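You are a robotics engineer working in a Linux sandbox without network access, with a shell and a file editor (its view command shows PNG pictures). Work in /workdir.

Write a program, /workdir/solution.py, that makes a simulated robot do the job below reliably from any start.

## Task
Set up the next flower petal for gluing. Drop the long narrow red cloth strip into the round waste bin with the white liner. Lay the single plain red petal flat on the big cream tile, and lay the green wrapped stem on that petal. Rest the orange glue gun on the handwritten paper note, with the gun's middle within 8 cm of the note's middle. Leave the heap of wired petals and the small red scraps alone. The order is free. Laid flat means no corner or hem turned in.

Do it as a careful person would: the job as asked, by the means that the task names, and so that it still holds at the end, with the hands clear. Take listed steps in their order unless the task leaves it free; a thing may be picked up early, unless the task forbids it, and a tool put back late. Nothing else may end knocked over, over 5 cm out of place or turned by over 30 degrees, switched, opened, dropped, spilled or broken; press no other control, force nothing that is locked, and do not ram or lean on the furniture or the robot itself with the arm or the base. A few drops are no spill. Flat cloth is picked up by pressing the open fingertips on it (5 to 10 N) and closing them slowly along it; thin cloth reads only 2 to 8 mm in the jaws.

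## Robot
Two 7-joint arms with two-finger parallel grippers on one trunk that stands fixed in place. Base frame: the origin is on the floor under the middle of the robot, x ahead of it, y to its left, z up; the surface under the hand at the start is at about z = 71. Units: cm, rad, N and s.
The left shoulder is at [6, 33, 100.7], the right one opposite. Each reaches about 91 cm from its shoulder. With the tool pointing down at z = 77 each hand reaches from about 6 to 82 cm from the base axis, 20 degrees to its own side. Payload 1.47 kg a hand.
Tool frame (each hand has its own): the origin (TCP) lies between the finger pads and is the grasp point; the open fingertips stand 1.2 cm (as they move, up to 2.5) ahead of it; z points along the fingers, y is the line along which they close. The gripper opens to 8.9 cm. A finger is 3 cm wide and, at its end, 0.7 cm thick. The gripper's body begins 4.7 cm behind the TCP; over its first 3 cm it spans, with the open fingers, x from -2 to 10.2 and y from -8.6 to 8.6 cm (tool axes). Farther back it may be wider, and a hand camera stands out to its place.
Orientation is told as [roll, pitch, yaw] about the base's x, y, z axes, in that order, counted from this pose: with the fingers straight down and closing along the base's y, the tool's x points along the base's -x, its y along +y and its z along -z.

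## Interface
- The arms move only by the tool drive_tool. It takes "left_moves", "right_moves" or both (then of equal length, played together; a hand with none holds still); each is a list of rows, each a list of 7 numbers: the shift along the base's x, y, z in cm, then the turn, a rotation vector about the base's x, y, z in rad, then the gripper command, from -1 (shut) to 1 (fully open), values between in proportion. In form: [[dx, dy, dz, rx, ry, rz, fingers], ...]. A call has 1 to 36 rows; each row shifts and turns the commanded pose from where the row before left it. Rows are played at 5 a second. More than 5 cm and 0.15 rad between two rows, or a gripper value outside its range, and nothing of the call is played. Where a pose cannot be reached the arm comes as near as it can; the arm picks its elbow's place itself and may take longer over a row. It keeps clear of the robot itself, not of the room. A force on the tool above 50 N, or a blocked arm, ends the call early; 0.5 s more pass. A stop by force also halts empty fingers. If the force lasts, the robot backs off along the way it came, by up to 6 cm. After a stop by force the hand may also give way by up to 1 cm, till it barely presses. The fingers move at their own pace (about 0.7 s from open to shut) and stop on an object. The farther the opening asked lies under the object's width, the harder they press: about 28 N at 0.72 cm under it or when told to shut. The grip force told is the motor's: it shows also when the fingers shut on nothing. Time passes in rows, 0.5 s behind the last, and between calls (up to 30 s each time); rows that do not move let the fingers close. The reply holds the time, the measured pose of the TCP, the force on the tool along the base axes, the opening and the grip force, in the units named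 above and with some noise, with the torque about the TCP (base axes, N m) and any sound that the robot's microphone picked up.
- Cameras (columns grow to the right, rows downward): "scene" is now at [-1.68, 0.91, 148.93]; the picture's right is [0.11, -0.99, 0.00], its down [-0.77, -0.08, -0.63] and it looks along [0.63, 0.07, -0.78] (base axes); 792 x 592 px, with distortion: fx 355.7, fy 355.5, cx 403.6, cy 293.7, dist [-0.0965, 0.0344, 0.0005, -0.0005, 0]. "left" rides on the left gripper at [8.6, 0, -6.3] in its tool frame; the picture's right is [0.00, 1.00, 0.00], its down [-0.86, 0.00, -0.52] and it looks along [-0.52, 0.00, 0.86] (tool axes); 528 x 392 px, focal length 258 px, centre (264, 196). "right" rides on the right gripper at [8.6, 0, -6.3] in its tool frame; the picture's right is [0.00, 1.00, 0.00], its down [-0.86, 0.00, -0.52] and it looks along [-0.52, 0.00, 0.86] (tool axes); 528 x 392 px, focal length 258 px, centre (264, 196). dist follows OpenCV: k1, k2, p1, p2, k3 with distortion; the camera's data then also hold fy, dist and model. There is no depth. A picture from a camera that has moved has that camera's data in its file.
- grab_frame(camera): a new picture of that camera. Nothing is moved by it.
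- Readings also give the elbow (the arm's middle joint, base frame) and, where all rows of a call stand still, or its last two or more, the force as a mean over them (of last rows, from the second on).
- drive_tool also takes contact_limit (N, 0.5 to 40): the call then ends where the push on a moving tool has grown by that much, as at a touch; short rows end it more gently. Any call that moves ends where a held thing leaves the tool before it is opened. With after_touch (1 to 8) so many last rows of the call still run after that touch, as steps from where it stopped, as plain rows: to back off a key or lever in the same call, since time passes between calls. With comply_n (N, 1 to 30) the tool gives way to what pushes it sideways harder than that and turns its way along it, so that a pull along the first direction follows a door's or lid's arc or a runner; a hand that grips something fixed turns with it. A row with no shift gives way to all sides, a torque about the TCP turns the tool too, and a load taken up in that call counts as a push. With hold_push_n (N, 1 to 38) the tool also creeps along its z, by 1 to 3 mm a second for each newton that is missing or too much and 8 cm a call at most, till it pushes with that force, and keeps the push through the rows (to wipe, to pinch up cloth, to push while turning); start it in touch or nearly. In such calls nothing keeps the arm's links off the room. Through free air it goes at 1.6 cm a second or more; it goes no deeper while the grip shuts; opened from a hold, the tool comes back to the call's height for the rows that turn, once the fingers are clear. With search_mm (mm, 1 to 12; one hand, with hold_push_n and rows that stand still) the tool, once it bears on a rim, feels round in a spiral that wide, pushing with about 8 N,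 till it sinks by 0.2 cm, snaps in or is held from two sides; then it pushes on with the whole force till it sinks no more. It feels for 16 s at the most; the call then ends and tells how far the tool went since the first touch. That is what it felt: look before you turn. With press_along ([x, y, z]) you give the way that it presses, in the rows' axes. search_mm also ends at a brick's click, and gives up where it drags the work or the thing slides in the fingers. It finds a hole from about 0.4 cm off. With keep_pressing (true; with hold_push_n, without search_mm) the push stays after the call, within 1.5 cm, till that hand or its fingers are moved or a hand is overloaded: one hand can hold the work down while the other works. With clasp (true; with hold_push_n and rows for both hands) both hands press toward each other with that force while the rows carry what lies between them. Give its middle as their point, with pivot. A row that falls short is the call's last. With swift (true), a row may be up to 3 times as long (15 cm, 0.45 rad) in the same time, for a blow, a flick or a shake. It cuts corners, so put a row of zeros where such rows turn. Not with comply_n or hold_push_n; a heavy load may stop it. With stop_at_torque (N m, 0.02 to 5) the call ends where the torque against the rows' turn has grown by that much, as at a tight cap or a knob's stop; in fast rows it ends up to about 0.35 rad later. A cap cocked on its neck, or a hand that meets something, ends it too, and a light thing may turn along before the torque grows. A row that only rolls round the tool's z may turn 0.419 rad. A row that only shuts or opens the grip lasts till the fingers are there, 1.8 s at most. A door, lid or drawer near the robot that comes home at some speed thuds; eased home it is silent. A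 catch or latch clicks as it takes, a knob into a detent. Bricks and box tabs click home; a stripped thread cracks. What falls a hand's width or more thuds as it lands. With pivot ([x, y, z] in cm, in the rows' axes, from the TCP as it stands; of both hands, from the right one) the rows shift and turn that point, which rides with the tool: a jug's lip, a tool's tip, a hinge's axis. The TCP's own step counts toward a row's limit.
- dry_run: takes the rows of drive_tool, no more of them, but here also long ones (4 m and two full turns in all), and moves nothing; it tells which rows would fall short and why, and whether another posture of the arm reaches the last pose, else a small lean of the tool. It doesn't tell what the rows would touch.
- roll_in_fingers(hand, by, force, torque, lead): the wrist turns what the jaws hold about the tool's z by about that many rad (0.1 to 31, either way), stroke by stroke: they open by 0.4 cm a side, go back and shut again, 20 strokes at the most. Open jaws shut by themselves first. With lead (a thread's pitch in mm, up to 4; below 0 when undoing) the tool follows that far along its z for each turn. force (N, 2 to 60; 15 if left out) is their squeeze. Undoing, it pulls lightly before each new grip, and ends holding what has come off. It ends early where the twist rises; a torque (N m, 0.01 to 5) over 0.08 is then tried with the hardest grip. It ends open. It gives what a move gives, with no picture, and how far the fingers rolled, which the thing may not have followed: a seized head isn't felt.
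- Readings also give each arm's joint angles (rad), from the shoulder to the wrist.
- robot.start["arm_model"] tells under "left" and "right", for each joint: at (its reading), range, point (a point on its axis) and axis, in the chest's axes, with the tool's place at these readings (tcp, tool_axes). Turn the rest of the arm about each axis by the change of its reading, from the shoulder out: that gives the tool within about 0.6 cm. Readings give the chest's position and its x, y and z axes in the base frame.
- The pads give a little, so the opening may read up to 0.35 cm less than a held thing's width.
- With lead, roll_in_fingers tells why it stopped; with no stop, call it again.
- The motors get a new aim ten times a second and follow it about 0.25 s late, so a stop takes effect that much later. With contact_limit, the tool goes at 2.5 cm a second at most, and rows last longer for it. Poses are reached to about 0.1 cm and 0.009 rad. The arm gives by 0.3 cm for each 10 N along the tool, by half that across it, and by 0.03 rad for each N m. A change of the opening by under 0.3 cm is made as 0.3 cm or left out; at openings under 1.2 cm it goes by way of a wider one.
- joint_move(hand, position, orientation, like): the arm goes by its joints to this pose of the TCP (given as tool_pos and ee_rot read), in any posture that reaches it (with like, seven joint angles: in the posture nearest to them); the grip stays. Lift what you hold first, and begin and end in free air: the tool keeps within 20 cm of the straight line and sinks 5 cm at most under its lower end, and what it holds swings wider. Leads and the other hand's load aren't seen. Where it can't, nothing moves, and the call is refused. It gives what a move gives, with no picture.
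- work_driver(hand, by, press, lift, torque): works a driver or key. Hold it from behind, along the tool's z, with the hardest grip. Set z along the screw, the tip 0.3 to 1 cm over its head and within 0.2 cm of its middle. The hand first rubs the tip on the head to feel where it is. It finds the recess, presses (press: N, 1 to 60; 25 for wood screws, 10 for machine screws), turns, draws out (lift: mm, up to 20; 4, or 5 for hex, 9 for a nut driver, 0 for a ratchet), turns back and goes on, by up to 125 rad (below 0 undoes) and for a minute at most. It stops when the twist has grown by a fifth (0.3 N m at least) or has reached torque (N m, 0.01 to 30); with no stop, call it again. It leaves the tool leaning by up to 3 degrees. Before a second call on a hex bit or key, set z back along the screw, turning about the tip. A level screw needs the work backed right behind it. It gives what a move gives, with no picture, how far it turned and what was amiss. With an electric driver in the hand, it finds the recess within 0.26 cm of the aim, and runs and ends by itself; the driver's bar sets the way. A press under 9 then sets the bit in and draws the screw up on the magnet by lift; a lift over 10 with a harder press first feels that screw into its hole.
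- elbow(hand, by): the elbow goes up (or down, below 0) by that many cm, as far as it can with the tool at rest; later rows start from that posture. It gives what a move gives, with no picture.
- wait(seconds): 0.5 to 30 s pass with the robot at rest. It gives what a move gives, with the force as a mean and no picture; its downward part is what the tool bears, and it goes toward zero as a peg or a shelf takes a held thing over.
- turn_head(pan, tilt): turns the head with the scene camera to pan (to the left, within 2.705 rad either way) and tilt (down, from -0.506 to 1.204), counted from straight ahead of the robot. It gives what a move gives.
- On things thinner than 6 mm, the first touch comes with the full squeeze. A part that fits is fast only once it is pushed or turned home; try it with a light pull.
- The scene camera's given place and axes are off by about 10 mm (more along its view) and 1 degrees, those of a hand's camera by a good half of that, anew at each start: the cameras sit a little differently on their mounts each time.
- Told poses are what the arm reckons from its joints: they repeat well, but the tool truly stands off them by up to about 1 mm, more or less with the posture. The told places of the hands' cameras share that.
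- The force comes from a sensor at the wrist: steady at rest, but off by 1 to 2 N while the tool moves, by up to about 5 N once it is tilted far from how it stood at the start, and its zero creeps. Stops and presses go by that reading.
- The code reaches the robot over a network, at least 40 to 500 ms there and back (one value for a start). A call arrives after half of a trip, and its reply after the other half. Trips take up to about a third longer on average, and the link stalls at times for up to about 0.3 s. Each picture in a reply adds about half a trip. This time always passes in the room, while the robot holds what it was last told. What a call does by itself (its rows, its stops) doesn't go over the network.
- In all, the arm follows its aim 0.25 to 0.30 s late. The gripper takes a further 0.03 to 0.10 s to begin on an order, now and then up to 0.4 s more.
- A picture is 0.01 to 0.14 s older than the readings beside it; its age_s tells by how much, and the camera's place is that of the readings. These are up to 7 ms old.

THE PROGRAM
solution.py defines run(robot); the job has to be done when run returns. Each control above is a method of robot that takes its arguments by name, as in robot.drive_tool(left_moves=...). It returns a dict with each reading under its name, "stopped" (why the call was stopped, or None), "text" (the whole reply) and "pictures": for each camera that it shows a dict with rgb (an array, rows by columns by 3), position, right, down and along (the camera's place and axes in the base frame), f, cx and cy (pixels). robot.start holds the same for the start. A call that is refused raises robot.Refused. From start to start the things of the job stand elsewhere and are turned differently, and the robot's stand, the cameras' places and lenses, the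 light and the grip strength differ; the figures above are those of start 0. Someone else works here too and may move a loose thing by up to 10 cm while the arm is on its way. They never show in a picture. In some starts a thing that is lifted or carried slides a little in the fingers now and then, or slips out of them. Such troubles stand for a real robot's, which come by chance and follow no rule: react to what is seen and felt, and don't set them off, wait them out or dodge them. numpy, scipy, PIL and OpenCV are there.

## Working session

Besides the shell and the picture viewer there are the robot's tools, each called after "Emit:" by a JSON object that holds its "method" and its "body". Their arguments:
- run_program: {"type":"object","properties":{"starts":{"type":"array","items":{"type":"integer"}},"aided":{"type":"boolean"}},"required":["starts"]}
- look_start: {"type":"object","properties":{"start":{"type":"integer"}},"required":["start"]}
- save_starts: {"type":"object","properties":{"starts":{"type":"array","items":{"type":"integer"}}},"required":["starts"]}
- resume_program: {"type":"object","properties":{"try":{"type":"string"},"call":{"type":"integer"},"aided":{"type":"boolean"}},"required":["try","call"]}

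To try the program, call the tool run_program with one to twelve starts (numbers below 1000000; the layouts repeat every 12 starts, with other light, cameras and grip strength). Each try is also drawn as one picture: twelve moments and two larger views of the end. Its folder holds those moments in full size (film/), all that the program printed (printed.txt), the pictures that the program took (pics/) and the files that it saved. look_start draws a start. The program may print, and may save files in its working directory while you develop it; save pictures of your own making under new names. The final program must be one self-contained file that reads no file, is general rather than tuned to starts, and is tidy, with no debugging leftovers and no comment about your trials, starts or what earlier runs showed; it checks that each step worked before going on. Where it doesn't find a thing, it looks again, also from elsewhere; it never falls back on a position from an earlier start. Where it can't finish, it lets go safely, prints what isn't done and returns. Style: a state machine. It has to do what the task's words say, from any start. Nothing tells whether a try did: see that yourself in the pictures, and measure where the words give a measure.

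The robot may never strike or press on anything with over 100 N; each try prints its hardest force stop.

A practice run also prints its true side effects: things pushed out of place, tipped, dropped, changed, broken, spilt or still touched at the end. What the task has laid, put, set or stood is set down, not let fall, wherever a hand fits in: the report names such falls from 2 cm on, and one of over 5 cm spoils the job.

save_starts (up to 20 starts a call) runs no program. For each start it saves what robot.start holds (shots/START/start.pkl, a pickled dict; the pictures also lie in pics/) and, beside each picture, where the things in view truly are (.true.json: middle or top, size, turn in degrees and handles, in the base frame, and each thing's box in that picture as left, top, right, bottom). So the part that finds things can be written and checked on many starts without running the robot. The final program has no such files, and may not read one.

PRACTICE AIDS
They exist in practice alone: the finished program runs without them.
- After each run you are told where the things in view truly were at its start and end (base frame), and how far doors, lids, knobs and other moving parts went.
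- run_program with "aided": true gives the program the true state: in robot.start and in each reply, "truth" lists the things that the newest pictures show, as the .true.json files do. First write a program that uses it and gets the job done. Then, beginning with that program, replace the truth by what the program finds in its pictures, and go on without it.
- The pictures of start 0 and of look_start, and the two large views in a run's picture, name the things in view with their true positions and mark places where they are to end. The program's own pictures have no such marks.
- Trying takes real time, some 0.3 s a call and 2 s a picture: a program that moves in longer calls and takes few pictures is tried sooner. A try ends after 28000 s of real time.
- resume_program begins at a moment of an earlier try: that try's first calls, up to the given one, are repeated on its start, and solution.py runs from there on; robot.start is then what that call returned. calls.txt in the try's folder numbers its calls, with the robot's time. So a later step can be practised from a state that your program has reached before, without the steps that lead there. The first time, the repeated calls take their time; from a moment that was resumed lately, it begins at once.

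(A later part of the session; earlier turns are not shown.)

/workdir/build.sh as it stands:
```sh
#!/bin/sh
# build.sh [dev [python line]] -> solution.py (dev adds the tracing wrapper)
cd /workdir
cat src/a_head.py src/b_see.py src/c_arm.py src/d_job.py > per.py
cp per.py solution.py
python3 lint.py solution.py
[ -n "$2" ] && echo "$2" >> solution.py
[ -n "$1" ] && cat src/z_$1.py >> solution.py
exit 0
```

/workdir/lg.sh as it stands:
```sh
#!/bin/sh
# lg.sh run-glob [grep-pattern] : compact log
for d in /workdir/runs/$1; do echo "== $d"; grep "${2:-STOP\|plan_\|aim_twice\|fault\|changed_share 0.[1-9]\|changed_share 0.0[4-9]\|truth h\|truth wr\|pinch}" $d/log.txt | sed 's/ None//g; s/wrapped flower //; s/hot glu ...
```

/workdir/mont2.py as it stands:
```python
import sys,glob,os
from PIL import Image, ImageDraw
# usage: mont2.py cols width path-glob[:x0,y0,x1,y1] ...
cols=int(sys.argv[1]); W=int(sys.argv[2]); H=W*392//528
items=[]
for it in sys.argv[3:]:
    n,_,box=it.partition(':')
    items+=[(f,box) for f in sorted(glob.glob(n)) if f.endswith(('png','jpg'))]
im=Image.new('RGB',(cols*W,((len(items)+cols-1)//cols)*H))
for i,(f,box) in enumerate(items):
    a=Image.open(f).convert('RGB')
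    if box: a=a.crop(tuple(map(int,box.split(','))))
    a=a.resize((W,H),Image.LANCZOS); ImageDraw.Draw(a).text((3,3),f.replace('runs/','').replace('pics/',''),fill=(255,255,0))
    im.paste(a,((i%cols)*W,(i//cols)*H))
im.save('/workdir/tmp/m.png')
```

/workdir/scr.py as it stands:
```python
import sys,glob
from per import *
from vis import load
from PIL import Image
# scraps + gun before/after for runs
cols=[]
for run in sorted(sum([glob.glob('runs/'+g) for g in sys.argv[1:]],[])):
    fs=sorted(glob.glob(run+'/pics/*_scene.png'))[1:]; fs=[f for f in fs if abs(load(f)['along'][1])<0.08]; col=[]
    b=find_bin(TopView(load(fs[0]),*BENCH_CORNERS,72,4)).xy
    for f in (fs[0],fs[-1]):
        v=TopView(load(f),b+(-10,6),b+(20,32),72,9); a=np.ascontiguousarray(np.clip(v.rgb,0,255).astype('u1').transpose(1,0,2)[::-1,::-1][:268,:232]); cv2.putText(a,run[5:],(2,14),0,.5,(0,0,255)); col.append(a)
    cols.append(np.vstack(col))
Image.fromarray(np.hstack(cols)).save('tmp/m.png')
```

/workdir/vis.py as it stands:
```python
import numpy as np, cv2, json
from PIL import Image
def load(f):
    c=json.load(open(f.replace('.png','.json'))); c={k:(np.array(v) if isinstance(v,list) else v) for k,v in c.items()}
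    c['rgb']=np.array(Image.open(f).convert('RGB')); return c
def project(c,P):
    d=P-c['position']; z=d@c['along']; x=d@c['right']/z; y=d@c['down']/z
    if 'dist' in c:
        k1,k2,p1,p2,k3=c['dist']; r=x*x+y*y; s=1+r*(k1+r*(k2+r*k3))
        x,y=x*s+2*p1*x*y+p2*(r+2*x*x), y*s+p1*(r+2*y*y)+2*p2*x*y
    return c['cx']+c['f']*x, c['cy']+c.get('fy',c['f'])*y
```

Emit:
{"method": "run_program", "body": {"starts": [0,3,6,10,2,9,11], "aided": true}}

```text
start 0: the program ran to its end; ended at 80 s after 32 calls; force stops 0; side effects: none; picture: runs/035_start0/film.png
truly, at the start (base frame, cm): cloth strip middle [69.1, 18.3, 72.9], its own corners [[77.2, 21.2, 72.9], [60.6, 16.8, 72.8], [61.0, 15.4, 72.7], [77.6, 19.7, 72.8]], 100% lying open; waste bin middle [61.2, -24.2, 61.8], turned -90.0 degrees; plain petal middle [30.9, 35.0, 71.2], its own corners [[24.2, 39.7, 71.0], [21.7, 32.0, 71.0], [35.8, 28.3, 71.0], [38.0, 39.8, 71.0]], 100% lying open; work tile top [73.8, 27.0, 72.7], turned -90.0 degrees; wrapped flower stem middle [35.2, 15.1, 72.0], turned 149.0 degrees; hot glue gun middle [36.1, -5.3, 72.3], turned -66.0 degrees; handwritten note middle [31.0, -25.0, 71.0], its own corners [[22.5, -15.5, 71.0], [24.4, -34.5, 71.0], [39.7, -35.6, 71.0], [37.7, -14.5, 71.0]], 100% lying open; glue gun switch middle [35.5, -0.9, 73.7], turned to 12.0 degrees (shut -12.0, open 12.0); glue gun trigger middle [34.5, -4.6, 72.3], turned to -0.0 degrees (shut 0.0, open 22.0); cloth offcut middle [62.9, -10.9, 72.1], its own corners [[61.1, -11.6, 72.0], [64.6, -11.2, 72.0], [64.7, -10.1, 72.0], [61.2, -10.5, 72.0]], 100% lying open; cloth offcut middle [62.2, -4.2, 72.1], its own corners [[61.1, -5.8, 72.0], [63.4, -4.2, 72.1], [63.3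, -2.7, 72.0], [61.0, -4.3, 72.0]], 100% lying open; cloth offcut middle [62.5, -2.1, 72.1], its own corners [[61.0, -2.9, 72.0], [63.8, -2.5, 72.1], [63.9, -1.2, 72.0], [61.1, -1.7, 72.0]], 100% lying open; cloth offcut middle [64.3, -7.4, 72.1], its own corners [[63.7, -8.3, 72.0], [65.9, -7.5, 72.1], [65.0, -6.5, 72.1], [62.8, -7.3, 72.0]], 100% lying open; cloth offcut middle [64.3, -5.1, 72.1], its own corners [[63.1, -5.3, 72.1], [65.6, -6.5, 72.2], [65.5, -4.9, 72.2], [63.0, -3.7, 72.0]], 100% lying open; cloth offcut middle [65.8, -5.1, 72.2], its own corners [[64.5, -5.7, 72.2], [66.7, -5.7, 72.2], [67.2, -4.5, 72.2], [65.0, -4.5, 72.2]], 100% lying open; glue stick in the gun middle [26.5, 5.8, 72.3], slid to 0.0 (shut 0.0, open 9.0)
truly, at the end (base frame, cm): cloth strip middle [69.1, 18.3, 72.9], its own corners [[77.2, 21.2, 72.9], [60.6, 16.8, 72.8], [61.0, 15.4, 72.7], [77.6, 19.7, 72.8]], 100% lying open; waste bin middle [61.2, -24.2, 61.8], turned -90.0 degrees; plain petal middle [30.9, 35.0, 71.2], its own corners [[24.2, 39.7, 71.0], [21.7, 32.0, 71.0], [35.8, 28.3, 71.0], [38.0, 39.8, 71.0]], 100% lying open; work tile top [73.8, 27.0, 72.7], turned -90.0 degrees; wrapped flower stem middle [33.4, 12.7, 72.0], turned 142.0 degrees; hot glue gun middle [34.7, -22.2, 72.3], turned -67.0 degrees; handwritten note middle [31.0, -25.0, 71.0], its own corners [[22.4, -15.5, 71.0], [24.5, -34.5, 71.0], [39.7, -35.5, 71.0], [37.7, -14.5, 71.0]], 100% lying open; glue gun trigger middle [33.0, -21.5, 72.4], turned to -0.0 degrees (shut 0.0, open 22.0); glue gun switch middle [34.0, -17.8, 73.7], turned to 12.0 degrees (shut -12.0, open 12.0); stem wire middle [60.3, 48.2, 72.1], turned -4.0 degrees; stem wire middle [60.0, 49.1, 72.1], turned -5.0 degrees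; stem wire middle [60.3, 48.8, 72.1], turned -5.0 degrees; stem wire middle [59.0, 50.6, 72.1], turned -7.0 degrees; stem wire middle [58.9, 50.9, 72.1], turned -7.0 degrees; stem wire middle [61.1, 47.9, 72.1], turned -4.0 degrees; stem wire middle [60.0, 50.0, 72.1], turned -6.0 degrees
truly, parts that move: glue gun switch turns from -12 (shut) to 12 (open) degrees: 12 at the start, 12 to 12 on the way, 12 at the end; glue gun trigger turns from 0 (shut) to 22 (open) degrees: -0 at the start, -0 to -0 on the way, -0 at the end; glue stick in the gun slides from 0 (shut) to 90 (open) mm: 0 at the start, 0 to 0 on the way, 0 at the end
NOT DONE: drop the strip into the bin
NOT DONE: lay the petal flat on the tile
NOT DONE: lay the stem on the petal
Done: rest the glue gun on the note

start 3: the program ran to its end; ended at 78 s after 32 calls; force stops 0; side effects: none; picture: runs/035_start3/film.png
truly, at the start (base frame, cm): cloth strip middle [69.1, 8.2, 72.9], its own corners [[77.2, 11.2, 72.9], [60.6, 6.8, 72.8], [61.0, 5.4, 72.7], [77.6, 9.7, 72.8]], 100% lying open; waste bin middle [61.2, -34.2, 61.8], turned -90.0 degrees; plain petal middle [30.9, 25.0, 71.2], its own corners [[24.2, 29.7, 71.0], [21.7, 22.0, 71.0], [35.8, 18.3, 71.0], [38.0, 29.8, 71.0]], 100% lying open; work tile top [73.8, 17.0, 72.7], turned -90.0 degrees; wrapped flower stem middle [24.0, -12.1, 72.0], turned 64.0 degrees; hot glue gun middle [41.2, -6.8, 72.3], turned -109.0 degrees; handwritten note middle [31.0, -35.0, 71.0], its own corners [[22.4, -25.5, 71.0], [24.4, -44.5, 71.0], [39.7, -45.6, 71.0], [37.7, -24.5, 71.0]], 100% lying open; cloth offcut middle [62.9, -20.9, 72.1], its own corners [[61.1, -21.7, 72.0], [64.6, -21.2, 72.0], [64.7, -20.1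, 72.0], [61.2, -20.5, 72.0]], 100% lying open; glue gun cord middle [65.5, -11.1, 73.9]; cloth offcut middle [64.3, -17.4, 72.1], its own corners [[63.6, -18.3, 72.0], [65.9, -17.5, 72.1], [65.0, -16.5, 72.1], [62.8, -17.4, 72.0]], 100% lying open; cloth offcut middle [62.2, -14.2, 72.1], its own corners [[61.1, -15.8, 72.0], [63.4, -14.2, 72.1], [63.3, -12.7, 72.0], [61.0, -14.3, 72.0]], 100% lying open; cloth offcut middle [64.3, -15.1, 72.1], its own corners [[63.1, -15.4, 72.1], [65.6, -16.5, 72.2], [65.5, -14.9, 72.2], [63.0, -13.7, 72.0]], 100% lying open; cloth offcut middle [66.0, -16.6, 72.1], its own corners [[66.1, -17.9, 72.0], [67.2, -15.6, 72.1], [65.9, -15.3, 72.1], [64.8, -17.6, 72.0]], 100% lying open; cloth offcut middle [65.8, -15.1, 72.2], its own corners [[64.5, -15.7, 72.2], [66.7, -15.7, 72.2], [67.2, -14.5, 72.2], [65.0, -14.5, 72.2]], 100% lying open; cloth offcut middle [62.5, -12.1, 72.1], its own corners [[61.0, -12.9, 72.0], [63.8, -12.5, 72.1], [63.9, -11.2, 72.0], [61.1, -11.7, 72.0]], 100% lying open; cloth offcut middle [65.2, -13.0, 72.1], its own corners [[64.0, -14.3, 72.0], [66.7, -13.0, 72.0], [66.4, -11.7, 72.0], [63.7, -13.0, 72.0]], 100% lying open
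truly, at the end (base frame, cm): cloth strip middle [69.1, 8.2, 72.9], its own corners [[77.2, 11.2, 72.9], [60.6, 6.8, 72.8], [61.0, 5.4, 72.7], [77.6, 9.7, 72.8]], 100% lying open; waste bin middle [61.2, -34.2, 61.8], turned -90.0 degrees; plain petal middle [30.9, 25.0, 71.2], its own corners [[24.2, 29.7, 71.0], [21.7, 22.0, 71.0], [35.8, 18.3, 71.0], [38.0, 29.8, 71.0]], 100% lying open; work tile top [73.8, 17.0, 72.7], turned -90.0 degrees; wrapped flower stem middle [24.0, -12.1, 72.0], turned 64.0 degrees; hot glue gun middle [35.0, -31.0, 72.3], turned -87.0 degrees; handwritten note middle [31.0, -35.0, 71.0], its own corners [[22.4, -25.5, 71.0], [24.5, -44.5, 71.0], [39.8, -45.5, 71.0], [37.7, -24.5, 71.0]], 100% lying open; glue gun switch middle [36.0, -26.6, 73.7], turned to 12.0 degrees (shut -12.0, open 12.0); glue gun trigger middle [33.8, -29.8, 72.4], turned to -0.0 degrees (shut 0.0, open 22.0); stem wire middle [58.9, 40.9, 72.1], turned -7.0 degrees; stem wire middle [59.0, 40.6, 72.1], turned -7.0 degrees; stem wire middle [59.2, 41.2, 72.1], turned -7.0 degrees; stem wire middle [60.0, 39.1, 72.1], turned -5.0 degrees; stem wire middle [60.0, 40.3, 72.1], turned -7.0 degrees; stem wire middle [60.0, 40.0, 72.1], turned -6.0 degrees; stem wire middle [60.3, 38.8, 72.1], turned -5.0 degrees
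truly, parts that move: glue gun switch turns from -12 (shut) to 12 (open) degrees: 12 at the start, 12 to 12 on the way, 12 at the end; glue gun trigger turns from 0 (shut) to 22 (open) degrees: -0 at the start, -0 to -0 on the way, -0 at the end; glue stick in the gun slides from 0 (shut) to 90 (open) mm: 0 at the start, 0 to 0 on the way, 0 at the end
NOT DONE: drop the strip into the bin
NOT DONE: lay the petal flat on the tile
NOT DONE: lay the stem on the petal
Done: rest the glue gun on the note

start 6: the program ran to its end; ended at 74 s after 32 calls; force stops 0; side effects: none; picture: runs/035_start6/film.png
truly, at the start (base frame, cm): cloth strip middle [79.1, 13.2, 72.9], its own corners [[87.2, 16.2, 72.9], [70.6, 11.8, 72.8], [71.0, 10.4, 72.7], [87.6, 14.7, 72.8]], 100% lying open; waste bin middle [71.2, -29.2, 61.8], turned -90.0 degrees; plain petal middle [40.9, 30.0, 71.2], its own corners [[34.2, 34.7, 71.0], [31.7, 27.0, 71.0], [45.8, 23.3, 71.0], [48.0, 34.8, 71.0]], 100% lying open; work tile top [83.8, 22.0, 72.7], turned -90.0 degrees; wrapped flower stem middle [38.3, 8.8, 72.0], turned -155.0 degrees; hot glue gun middle [45.0, -11.1, 72.3], turned -19.0 degrees; handwritten note middle [41.0, -30.0, 71.0], its own corners [[32.4, -20.5, 71.0], [34.4, -39.5, 71.0], [49.7, -40.6, 71.0], [47.7, -19.5, 71.0]], 100% lying open; glue gun switch middle [41.3, -8.6, 73.7], turned to 12.0 degrees (shut -12.0, open 12.0); glue gun trigger middle [43.4, -11.9, 72.3], turned to -0.0 degrees (shut 0.0, open 22.0); glue stick in the gun middle [30.3, -10.8, 72.3], slid to 0.0 (shut 0.0, open 9.0); stem wire middle [70.3, 43.2, 72.1], turned -4.0 degrees; stem wire middle [70.0, 44.1, 72.1], turned -5.0 degrees; stem wire middle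 [70.3, 43.8, 72.1], turned -5.0 degrees; stem wire middle [69.0, 45.6, 72.1], turned -7.0 degrees; stem wire middle [71.1, 43.5, 72.1], turned -4.0 degrees; stem wire middle [68.9, 45.9, 72.1], turned -7.0 degrees
truly, at the end (base frame, cm): cloth strip middle [79.1, 13.2, 72.9], its own corners [[87.2, 16.2, 72.9], [70.6, 11.8, 72.8], [71.0, 10.4, 72.7], [87.6, 14.7, 72.8]], 100% lying open; waste bin middle [71.2, -29.2, 61.8], turned -90.0 degrees; plain petal middle [40.9, 30.0, 71.2], its own corners [[34.2, 34.7, 71.0], [31.7, 27.0, 71.0], [45.8, 23.3, 71.0], [48.0, 34.8, 71.0]], 100% lying open; work tile top [83.8, 22.0, 72.7], turned -90.0 degrees; wrapped flower stem middle [38.3, 8.8, 72.0], turned -155.0 degrees; hot glue gun middle [43.4, -26.0, 72.3], turned -9.0 degrees; handwritten note middle [41.0, -30.0, 71.0], its own corners [[32.5, -20.5, 71.0], [34.4, -39.5, 71.0], [49.7, -40.6, 71.0], [47.7, -19.5, 71.0]], 100% lying open; glue gun switch middle [39.3, -24.2, 73.7], turned to 12.0 degrees (shut -12.0, open 12.0); glue gun trigger middle [41.9, -27.0, 72.4], turned to -0.0 degrees (shut 0.0, open 22.0); glue stick in the gun middle [28.9, -28.2, 72.4], slid to 0.0 (shut 0.0, open 9.0); stem wire middle [68.9, 45.9, 72.1], turned -7.0 degrees; stem wire middle [69.0, 45.6, 72.1], turned -7.0 degrees; stem wire middle [69.2, 46.2, 72.1], turned -7.0 degrees; stem wire middle [70.0, 44.1, 72.1], turned -5.0 degrees; stem wire middle [70.3, 43.2, 72.1], turned -4.0 degrees; stem wire middle [70.3, 43.8, 72.1], turned -5.0 degrees
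truly, parts that move: glue gun switch turns from -12 (shut) to 12 (open) degrees: 12 at the start, 12 to 12 on the way, 12 at the end; glue gun trigger turns from 0 (shut) to 22 (open) degrees: -0 at the start, -0 to -0 on the way, -0 at the end; glue stick in the gun slides from 0 (shut) to 90 (open) mm: 0 at the start, 0 to 0 on the way, 0 at the end
NOT DONE: drop the strip into the bin
NOT DONE: lay the petal flat on the tile
NOT DONE: lay the stem on the petal
Done: rest the glue gun on the note

start 10: the program ran to its end; ended at 81 s after 32 calls; force stops 0; side effects: none; picture: runs/035_start10/film.png
truly, at the start (base frame, cm): cloth strip middle [69.1, 13.2, 72.9], its own corners [[77.2, 16.2, 72.9], [60.6, 11.8, 72.8], [61.0, 10.4, 72.7], [77.6, 14.7, 72.8]], 100% lying open; waste bin middle [61.2, -29.2, 61.8], turned -90.0 degrees; plain petal middle [30.9, 30.0, 71.2], its own corners [[24.2, 34.7, 71.0], [21.7, 27.0, 71.0], [35.8, 23.3, 71.0], [38.0, 34.8, 71.0]], 100% lying open; work tile top [73.8, 22.0, 72.7], turned -90.0 degrees; wrapped flower stem middle [36.7, 11.4, 72.0], turned -121.0 degrees; hot glue gun middle [31.1, -7.2, 72.3], turned 87.0 degrees; handwritten note middle [31.0, -30.0, 71.0], its own corners [[22.4, -20.5, 71.0], [24.4, -39.5, 71.0], [39.7, -40.6, 71.0], [37.7, -19.5, 71.0]], 100% lying open; glue gun cord middle [52.7, -4.1, 74.0]; glue stick in the gun middle [34.8, -21.4, 72.3], slid to 0.0 (shut 0.0, open 9.0); glue gun switch middle [29.7, -11.4, 73.7], turned to 12.0 degrees (shut -12.0, open 12.0); glue gun trigger middle [32.2, -8.6, 72.3], turned to -0.0 degrees (shut 0.0, open 22.0); stem wire middle [60.3, 43.2, 72.1], turned -4.0 degrees; stem wire middle [61.1, 42.9, 72.1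], turned -4.0 degrees; stem wire middle [60.3, 43.8, 72.1], turned -5.0 degrees; stem wire middle [60.0, 44.1, 72.1], turned -5.0 degrees; stem wire middle [61.1, 43.5, 72.1], turned -4.0 degrees
truly, at the end (base frame, cm): cloth strip middle [69.1, 13.2, 72.9], its own corners [[77.2, 16.2, 72.9], [60.6, 11.8, 72.8], [61.0, 10.4, 72.7], [77.6, 14.7, 72.8]], 100% lying open; waste bin middle [61.2, -29.2, 61.8], turned -90.0 degrees; plain petal middle [30.9, 30.0, 71.2], its own corners [[24.2, 34.7, 71.0], [21.7, 27.0, 71.0], [35.8, 23.3, 71.0], [38.0, 34.8, 71.0]], 100% lying open; work tile top [73.8, 22.0, 72.7], turned -90.0 degrees; wrapped flower stem middle [36.7, 11.4, 72.0], turned -121.0 degrees; hot glue gun middle [33.7, -25.9, 72.3], turned 98.0 degrees; handwritten note middle [30.8, -29.5, 71.0], its own corners [[22.3, -19.9, 71.0], [24.1, -38.9, 71.0], [39.4, -40.1, 71.0], [37.5, -19.0, 71.0]], 100% lying open; glue stick in the gun middle [39.9, -39.2, 72.4], slid to 0.0 (shut 0.0, open 9.0); glue gun switch middle [33.1, -30.3, 73.7], turned to 12.0 degrees (shut -12.0, open 12.0); glue gun trigger middle [35.0, -27.0, 72.4], turned to -0.0 degrees (shut 0.0, open 22.0); stem wire middle [59.0, 45.6, 72.1], turned -7.0 degrees; stem wire middle [58.9, 45.9, 72.1], turned -7.0 degrees; stem wire middle [60.0, 44.1, 72.1], turned -5.0 degrees; stem wire middle [60.3, 43.2, 72.1], turned -4.0 degrees; stem wire middle [59.2, 46.2, 72.1], turned -7.0 degrees; stem wire middle [60.3, 43.8, 72.1], turned -5.0 degrees
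truly, parts that move: glue stick in the gun slides from 0 (shut) to 90 (open) mm: 0 at the start, 0 to 0 on the way, 0 at the end; glue gun switch turns from -12 (shut) to 12 (open) degrees: 12 at the start, 12 to 12 on the way, 12 at the end; glue gun trigger turns from 0 (shut) to 22 (open) degrees: -0 at the start, -0 to -0 on the way, -0 at the end
NOT DONE: drop the strip into the bin
NOT DONE: lay the petal flat on the tile
NOT DONE: lay the stem on the petal
Done: rest the glue gun on the note

start 2: the program ran to its end; ended at 90 s after 36 calls; force stops 0; side effects: none; picture: runs/035_start2/film.png
truly, at the start (base frame, cm): cloth strip middle [74.1, 18.2, 72.9], its own corners [[82.2, 21.2, 72.9], [65.6, 16.8, 72.8], [66.0, 15.4, 72.7], [82.6, 19.7, 72.8]], 100% lying open; waste bin middle [66.2, -24.2, 61.8], turned -90.0 degrees; plain petal middle [35.9, 35.0, 71.2], its own corners [[29.2, 39.7, 71.0], [26.7, 32.0, 71.0], [40.8, 28.3, 71.0], [43.0, 39.8, 71.0]], 100% lying open; work tile top [78.8, 27.0, 72.7], turned -90.0 degrees; wrapped flower stem middle [35.0, 19.0, 72.0], turned 0.0 degrees; hot glue gun middle [45.5, 4.6, 72.3], turned 71.0 degrees; handwritten note middle [36.0, -25.0, 71.0], its own corners [[27.5, -15.5, 71.0], [29.5, -34.5, 71.0], [44.7, -35.6, 71.0], [42.7, -14.5, 71.0]], 100% lying open; glue gun switch middle [43.0, 0.9, 73.7], turned to 12.0 degrees (shut -12.0, open 12.0); glue stick in the gun middle [45.0, -10.1, 72.3], slid to 0.0 (shut 0.0, open 9.0); glue gun trigger middle [46.2, 3.0, 72.3], turned to -0.0 degrees (shut 0.0, open 22.0); glue gun cord middle [61.0, -6.2, 72.8]; cloth offcut middle [67.2, -4.2, 72.1], its own corners [[66.1, -5.8, 72.0], [68.4, -4.2, 72.1], [68.3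, -2.7, 72.0], [66.0, -4.3, 72.0]], 100% lying open; cloth offcut middle [67.5, -2.1, 72.1], its own corners [[66.0, -2.9, 72.0], [68.8, -2.5, 72.1], [68.9, -1.2, 72.0], [66.1, -1.7, 72.0]], 100% lying open; cloth offcut middle [67.9, -10.9, 72.1], its own corners [[66.1, -11.7, 72.0], [69.6, -11.2, 72.0], [69.7, -10.1, 72.0], [66.2, -10.5, 72.0]], 100% lying open; cloth offcut middle [69.3, -5.1, 72.1], its own corners [[68.1, -5.4, 72.1], [70.6, -6.5, 72.2], [70.5, -4.9, 72.2], [68.0, -3.7, 72.0]], 100% lying open; cloth offcut middle [69.3, -7.4, 72.1], its own corners [[68.6, -8.3, 72.0], [70.9, -7.5, 72.1], [70.0, -6.5, 72.1], [67.8, -7.4, 72.0]], 100% lying open
truly, at the end (base frame, cm): cloth strip middle [74.1, 18.2, 72.9], its own corners [[82.2, 21.2, 72.9], [65.6, 16.8, 72.8], [66.0, 15.4, 72.7], [82.6, 19.7, 72.8]], 100% lying open; waste bin middle [66.2, -24.2, 61.8], turned -90.0 degrees; plain petal middle [35.9, 35.0, 71.2], its own corners [[29.2, 39.7, 71.0], [26.7, 32.0, 71.0], [40.8, 28.3, 71.0], [43.0, 39.8, 71.0]], 100% lying open; work tile top [78.8, 27.0, 72.7], turned -90.0 degrees; wrapped flower stem middle [35.0, 19.0, 72.0], turned 0.0 degrees; hot glue gun middle [36.5, -20.4, 72.3], turned 103.0 degrees; handwritten note middle [35.8, -24.0, 71.0], its own corners [[27.2, -14.5, 71.0], [29.2, -33.6, 71.0], [44.5, -34.6, 71.0], [42.4, -13.5, 71.0]], 100% lying open; glue stick in the gun middle [43.9, -33.1, 72.4], slid to 0.0 (shut 0.0, open 9.0); glue gun switch middle [36.3, -24.9, 73.7], turned to 12.0 degrees (shut -12.0, open 12.0); glue gun trigger middle [38.0, -21.4, 72.4], turned to -0.0 degrees (shut 0.0, open 22.0); stem wire middle [64.0, 50.6, 72.1], turned -7.0 degrees; stem wire middle [65.3, 48.2, 72.1], turned -4.0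 degrees; stem wire middle [63.9, 50.9, 72.1], turned -7.0 degrees; stem wire middle [65.0, 49.1, 72.1], turned -5.0 degrees; stem wire middle [65.3, 48.8, 72.1], turned -5.0 degrees; stem wire middle [64.2, 51.2, 72.1], turned -7.0 degrees
truly, parts that move: glue gun switch turns from -12 (shut) to 12 (open) degrees: 12 at the start, 12 to 12 on the way, 12 at the end; glue stick in the gun slides from 0 (shut) to 90 (open) mm: 0 at the start, 0 to 0 on the way, 0 at the end; glue gun trigger turns from 0 (shut) to 22 (open) degrees: -0 at the start, -0 to -0 on the way, -0 at the end
NOT DONE: drop the strip into the bin
NOT DONE: lay the petal flat on the tile
NOT DONE: lay the stem on the petal
Done: rest the glue gun on the note

start 9: the program ran to its end; ended at 94 s after 36 calls; force stops 0; side effects: none; picture: runs/035_start9/film.png
truly, at the start (base frame, cm): cloth strip middle [69.1, 18.2, 72.9], its own corners [[77.2, 21.2, 72.9], [60.6, 16.8, 72.8], [61.0, 15.4, 72.7], [77.6, 19.7, 72.8]], 100% lying open; waste bin middle [61.2, -24.2, 61.8], turned -90.0 degrees; plain petal middle [30.9, 35.0, 71.2], its own corners [[24.2, 39.7, 71.0], [21.7, 32.0, 71.0], [35.8, 28.3, 71.0], [38.0, 39.8, 71.0]], 100% lying open; work tile top [73.8, 27.0, 72.7], turned -90.0 degrees; wrapped flower stem middle [23.4, 13.8, 72.0], turned 76.0 degrees; hot glue gun middle [44.7, 8.1, 72.4], turned 13.0 degrees; handwritten note middle [31.0, -25.0, 71.0], its own corners [[22.5, -15.5, 71.0], [24.4, -34.5, 71.0], [39.7, -35.6, 71.0], [37.7, -14.5, 71.0]], 100% lying open; stem wire middle [60.3, 48.2, 72.1], turned -4.0 degrees; stem wire middle [61.1, 47.9, 72.1], turned -4.0 degrees; stem wire middle [60.3, 48.8, 72.1], turned -5.0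 degrees; stem wire middle [60.0, 49.1, 72.1], turned -5.0 degrees; stem wire middle [61.1, 48.5, 72.1], turned -4.0 degrees; stem wire middle [60.6, 49.4, 72.1], turned -6.0 degrees; stem wire middle [60.6, 49.7, 72.1], turned -6.0 degrees; stem wire middle [60.0, 50.0, 72.1], turned -6.0 degrees; stem wire middle [59.0, 50.6, 72.1], turned -7.0 degrees
truly, at the end (base frame, cm): cloth strip middle [69.1, 18.2, 72.9], its own corners [[77.2, 21.2, 72.9], [60.6, 16.8, 72.8], [61.0, 15.4, 72.7], [77.6, 19.7, 72.8]], 100% lying open; waste bin middle [61.2, -24.2, 61.8], turned -90.0 degrees; plain petal middle [30.9, 35.0, 71.2], its own corners [[24.2, 39.7, 71.0], [21.7, 32.0, 71.0], [35.8, 28.3, 71.0], [38.0, 39.8, 71.0]], 100% lying open; work tile top [73.8, 27.0, 72.7], turned -90.0 degrees; wrapped flower stem middle [23.4, 13.8, 72.0], turned 76.0 degrees; hot glue gun middle [31.5, -20.9, 72.3], turned 105.0 degrees; handwritten note middle [31.1, -25.0, 71.0], its own corners [[22.5, -15.5, 71.0], [24.6, -34.6, 71.0], [39.9, -35.5, 71.0], [37.7, -14.5, 71.0]], 100% lying open; glue stick in the gun middle [39.3, -33.3, 72.4], slid to 0.0 (shut 0.0, open 9.0); glue gun switch middle [31.5, -25.4, 73.7], turned to 12.0 degrees (shut -12.0, open 12.0); glue gun trigger middle [33.0, -21.9, 72.4], turned to -0.0 degrees (shut 0.0, open 22.0); stem wire middle [60.3, 48.2, 72.1], turned -4.0 degrees; stem wire middle [60.0, 49.1, 72.1], turned -5.0 degrees; stem wire middle [60.3, 48.8, 72.1], turned -5.0 degrees; stem wire middle [59.0, 50.6, 72.1], turned -7.0 degrees; stem wire middle [58.9, 50.9, 72.1], turned -7.0 degrees; stem wire middle [61.1, 47.9, 72.1], turned -4.0 degrees
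truly, parts that move: glue gun switch turns from -12 (shut) to 12 (open) degrees: 12 at the start, 12 to 12 on the way, 12 at the end; glue gun trigger turns from 0 (shut) to 22 (open) degrees: -0 at the start, -0 to -0 on the way, -0 at the end; glue stick in the gun slides from 0 (shut) to 90 (open) mm: -0 at the start, -0 to -0 on the way, 0 at the end
NOT DONE: drop the strip into the bin
NOT DONE: lay the petal flat on the tile
NOT DONE: lay the stem on the petal
Done: rest the glue gun on the note

start 11: the program ran to its end; ended at 94 s after 36 calls; force stops 0; side effects: none; picture: runs/035_start11/film.png
truly, at the start (base frame, cm): cloth strip middle [74.1, 18.2, 72.9], its own corners [[82.2, 21.2, 72.9], [65.6, 16.8, 72.8], [66.0, 15.4, 72.7], [82.6, 19.7, 72.8]], 100% lying open; waste bin middle [66.2, -24.2, 61.8], turned -90.0 degrees; plain petal middle [35.9, 35.0, 71.2], its own corners [[29.2, 39.7, 71.0], [26.7, 32.0, 71.0], [40.8, 28.3, 71.0], [43.0, 39.8, 71.0]], 100% lying open; work tile top [78.8, 27.0, 72.7], turned -90.0 degrees; wrapped flower stem middle [35.4, 21.7, 72.0], turned 18.0 degrees; hot glue gun middle [30.5, 9.6, 72.3], turned 92.0 degrees; handwritten note middle [36.0, -25.0, 71.0], its own corners [[27.4, -15.4, 71.0], [29.4, -34.5, 71.0], [44.7, -35.5, 71.0], [42.7, -14.5, 71.0]], 100% lying open; glue stick in the gun middle [35.5, -4.2, 72.3], slid to 0.0 (shut 0.0, open 9.0); glue gun cord middle [58.8, -3.4, 72.7]; glue gun switch middle [29.5, 5.3, 73.7], turned to 12.0 degrees (shut -12.0, open 12.0); glue gun trigger middle [31.8, 8.4, 72.3], turned to -0.0 degrees (shut 0.0, open 22.0); cloth offcut middle [67.2, -4.2, 72.1], its own corners [[66.1, -5.8, 72.0], [68.4, -4.2, 72.1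], [68.3, -2.7, 72.0], [66.0, -4.3, 72.0]], 100% lying open; cloth offcut middle [67.9, -10.9, 72.1], its own corners [[66.1, -11.7, 72.0], [69.6, -11.2, 72.0], [69.7, -10.1, 72.0], [66.2, -10.5, 72.0]], 100% lying open; cloth offcut middle [67.5, -2.1, 72.1], its own corners [[66.0, -2.9, 72.0], [68.8, -2.5, 72.1], [68.9, -1.2, 72.0], [66.1, -1.7, 72.0]], 100% lying open; cloth offcut middle [69.3, -7.4, 72.1], its own corners [[68.6, -8.3, 72.0], [70.9, -7.5, 72.1], [70.0, -6.5, 72.1], [67.8, -7.4, 72.0]], 100% lying open; cloth offcut middle [69.3, -5.1, 72.1], its own corners [[68.1, -5.4, 72.1], [70.6, -6.5, 72.2], [70.5, -4.9, 72.2], [68.0, -3.7, 72.0]], 100% lying open
truly, at the end (base frame, cm): cloth strip middle [74.1, 18.2, 72.9], its own corners [[82.2, 21.2, 72.9], [65.6, 16.8, 72.8], [66.0, 15.4, 72.7], [82.6, 19.7, 72.8]], 100% lying open; waste bin middle [66.2, -24.2, 61.8], turned -90.0 degrees; plain petal middle [35.9, 35.0, 71.2], its own corners [[29.2, 39.7, 71.0], [26.7, 32.0, 71.0], [40.8, 28.3, 71.0], [43.0, 39.8, 71.0]], 100% lying open; work tile top [78.8, 27.0, 72.7], turned -90.0 degrees; wrapped flower stem middle [35.4, 21.7, 72.0], turned 18.0 degrees; hot glue gun middle [36.1, -19.9, 72.3], turned 115.0 degrees; handwritten note middle [35.9, -24.4, 71.0], its own corners [[27.2, -15.1, 71.0], [29.5, -34.1, 71.0], [44.8, -34.8, 71.0], [42.4, -13.8, 71.0]], 100% lying open; glue stick in the gun middle [46.1, -30.7, 72.4], slid to 0.0 (shut 0.0, open 9.0); glue gun switch middle [36.9, -24.3, 73.7], turned to 12.0 degrees (shut -12.0, open 12.0); glue gun trigger middle [37.8, -20.6, 72.4], turned to -0.0 degrees (shut 0.0, open 22.0); stem wire middle [64.0, 50.6, 72.1], turned -7.0 degrees; stem wire middle [65.3, 48.2, 72.1],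 turned -4.0 degrees; stem wire middle [63.9, 50.9, 72.1], turned -7.0 degrees; stem wire middle [65.0, 49.1, 72.1], turned -5.0 degrees; stem wire middle [65.3, 48.8, 72.1], turned -5.0 degrees; stem wire middle [64.2, 51.2, 72.1], turned -7.0 degrees
truly, parts that move: glue stick in the gun slides from 0 (shut) to 90 (open) mm: 0 at the start, 0 to 0 on the way, 0 at the end; glue gun switch turns from -12 (shut) to 12 (open) degrees: 12 at the start, 12 to 12 on the way, 12 at the end; glue gun trigger turns from 0 (shut) to 22 (open) degrees: -0 at the start, -0 to -0 on the way, -0 at the end
NOT DONE: drop the strip into the bin
NOT DONE: lay the petal flat on the tile
NOT DONE: lay the stem on the petal
Done: rest the glue gun on the note
```

```bash
cd /workdir; python3 scr.py 'runs/035_start*'; ls runs/035_start0/film | head -20
```

```text
00_0s.png
01_6s.png
02_7s.png
03_23s.png
04_32s.png
05_38s.png
06_45s.png
07_57s.png
08_64s.png
09_78s.png
10_80s.png
11_80s.pngTraceback (most recent call last):
  File "/workdir/scr.py", line 13, in <module>
    Image.fromarray(np.hstack(cols)).save('tmp/m.png')
                    ~~~~~~~~~^^^^^^
    return _nx.concatenate(arrs, 1, dtype=dtype, casting=casting)
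           ~~~~~~~~~~~~~~~^^^^^^^^^^^^^^^^^^^^^^^^^^^^^^^^^^^^^^^
ValueError: need at least one array to concatenate
```

View /workdir/tmp/m.png

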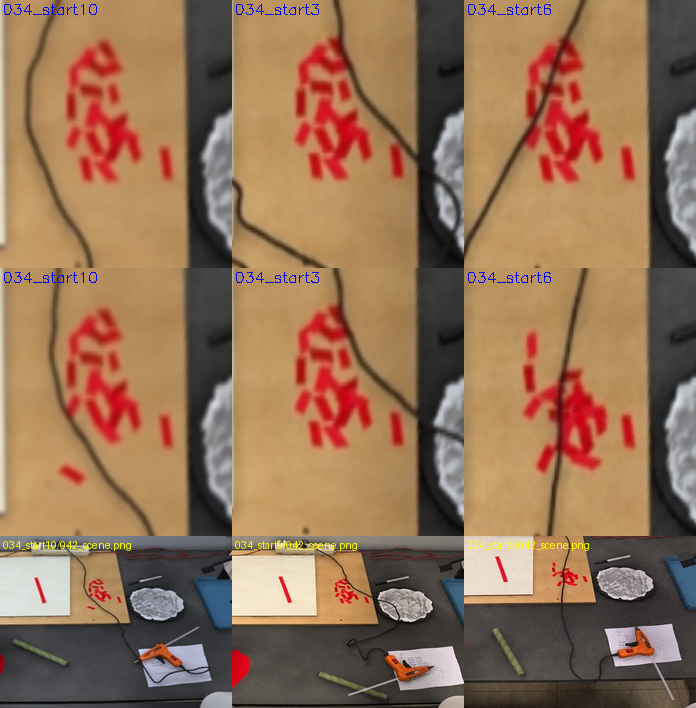

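```bash
cd /workdir; cat scr.py scr.sh; python3 scr.py '035_start*'
```

```text
import sys,glob
from per import *
from vis import load
from PIL import Image
# scraps + gun before/after for runs
cols=[]
for run in sorted(sum([glob.glob('runs/'+g) for g in sys.argv[1:]],[])):
    fs=sorted(glob.glob(run+'/pics/*_scene.png'))[1:]; fs=[f for f in fs if abs(load(f)['along'][1])<0.08]; col=[]
    b=find_bin(TopView(load(fs[0]),*BENCH_CORNERS,72,4)).xy
    for f in (fs[0],fs[-1]):
        v=TopView(load(f),b+(-10,6),b+(20,32),72,9); a=np.ascontiguousarray(np.clip(v.rgb,0,255).astype('u1').transpose(1,0,2)[::-1,::-1][:268,:232]); cv2.putText(a,run[5:],(2,14),0,.5,(0,0,255)); col.append(a)
    cols.append(np.vstack(col))
Image.fromarray(np.hstack(cols)).save('tmp/m.png')
#!/bin/sh
cd /workdir; ./lg.sh "$1" 'plan_gun'; python3 scr.py "$1" && cp tmp/m.png tmp/m1.png && python3 mont2.py 6 232 $(for r in runs/$1; do echo $(ls $r/pics/*_scene.png | tail -1):300,150,620,450; done) && python3 -c "
from PIL import Image
a=Image.open('tmp/m1.png'); b=Image.open('tmp/m.png'); c=Image.new('RGB',(a.width,a.height+b.height)); c.paste(a,(0,0)); c.paste(b,(0,a.height)); c.save('tmp/m.png')"
```

View /workdir/tmp/m.png

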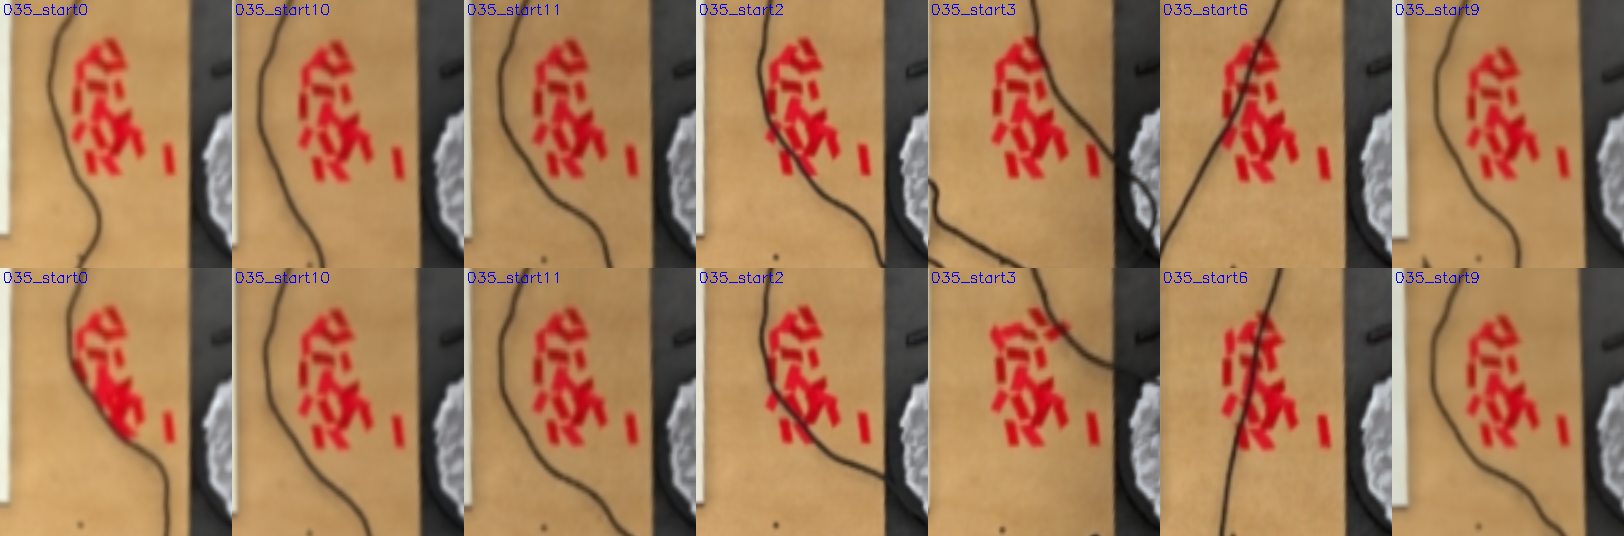

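```bash
cd /workdir; cp per.py tmp/v3.py; ./build.sh dev '_SLIPS={"strip":(8,55),"petal":(6,48),"stem":(8,40),"gun":(4,40)}; _SEED=7'
```

```text
unused local contour in __init__
unused globals []
unused methods []
long lines []
```

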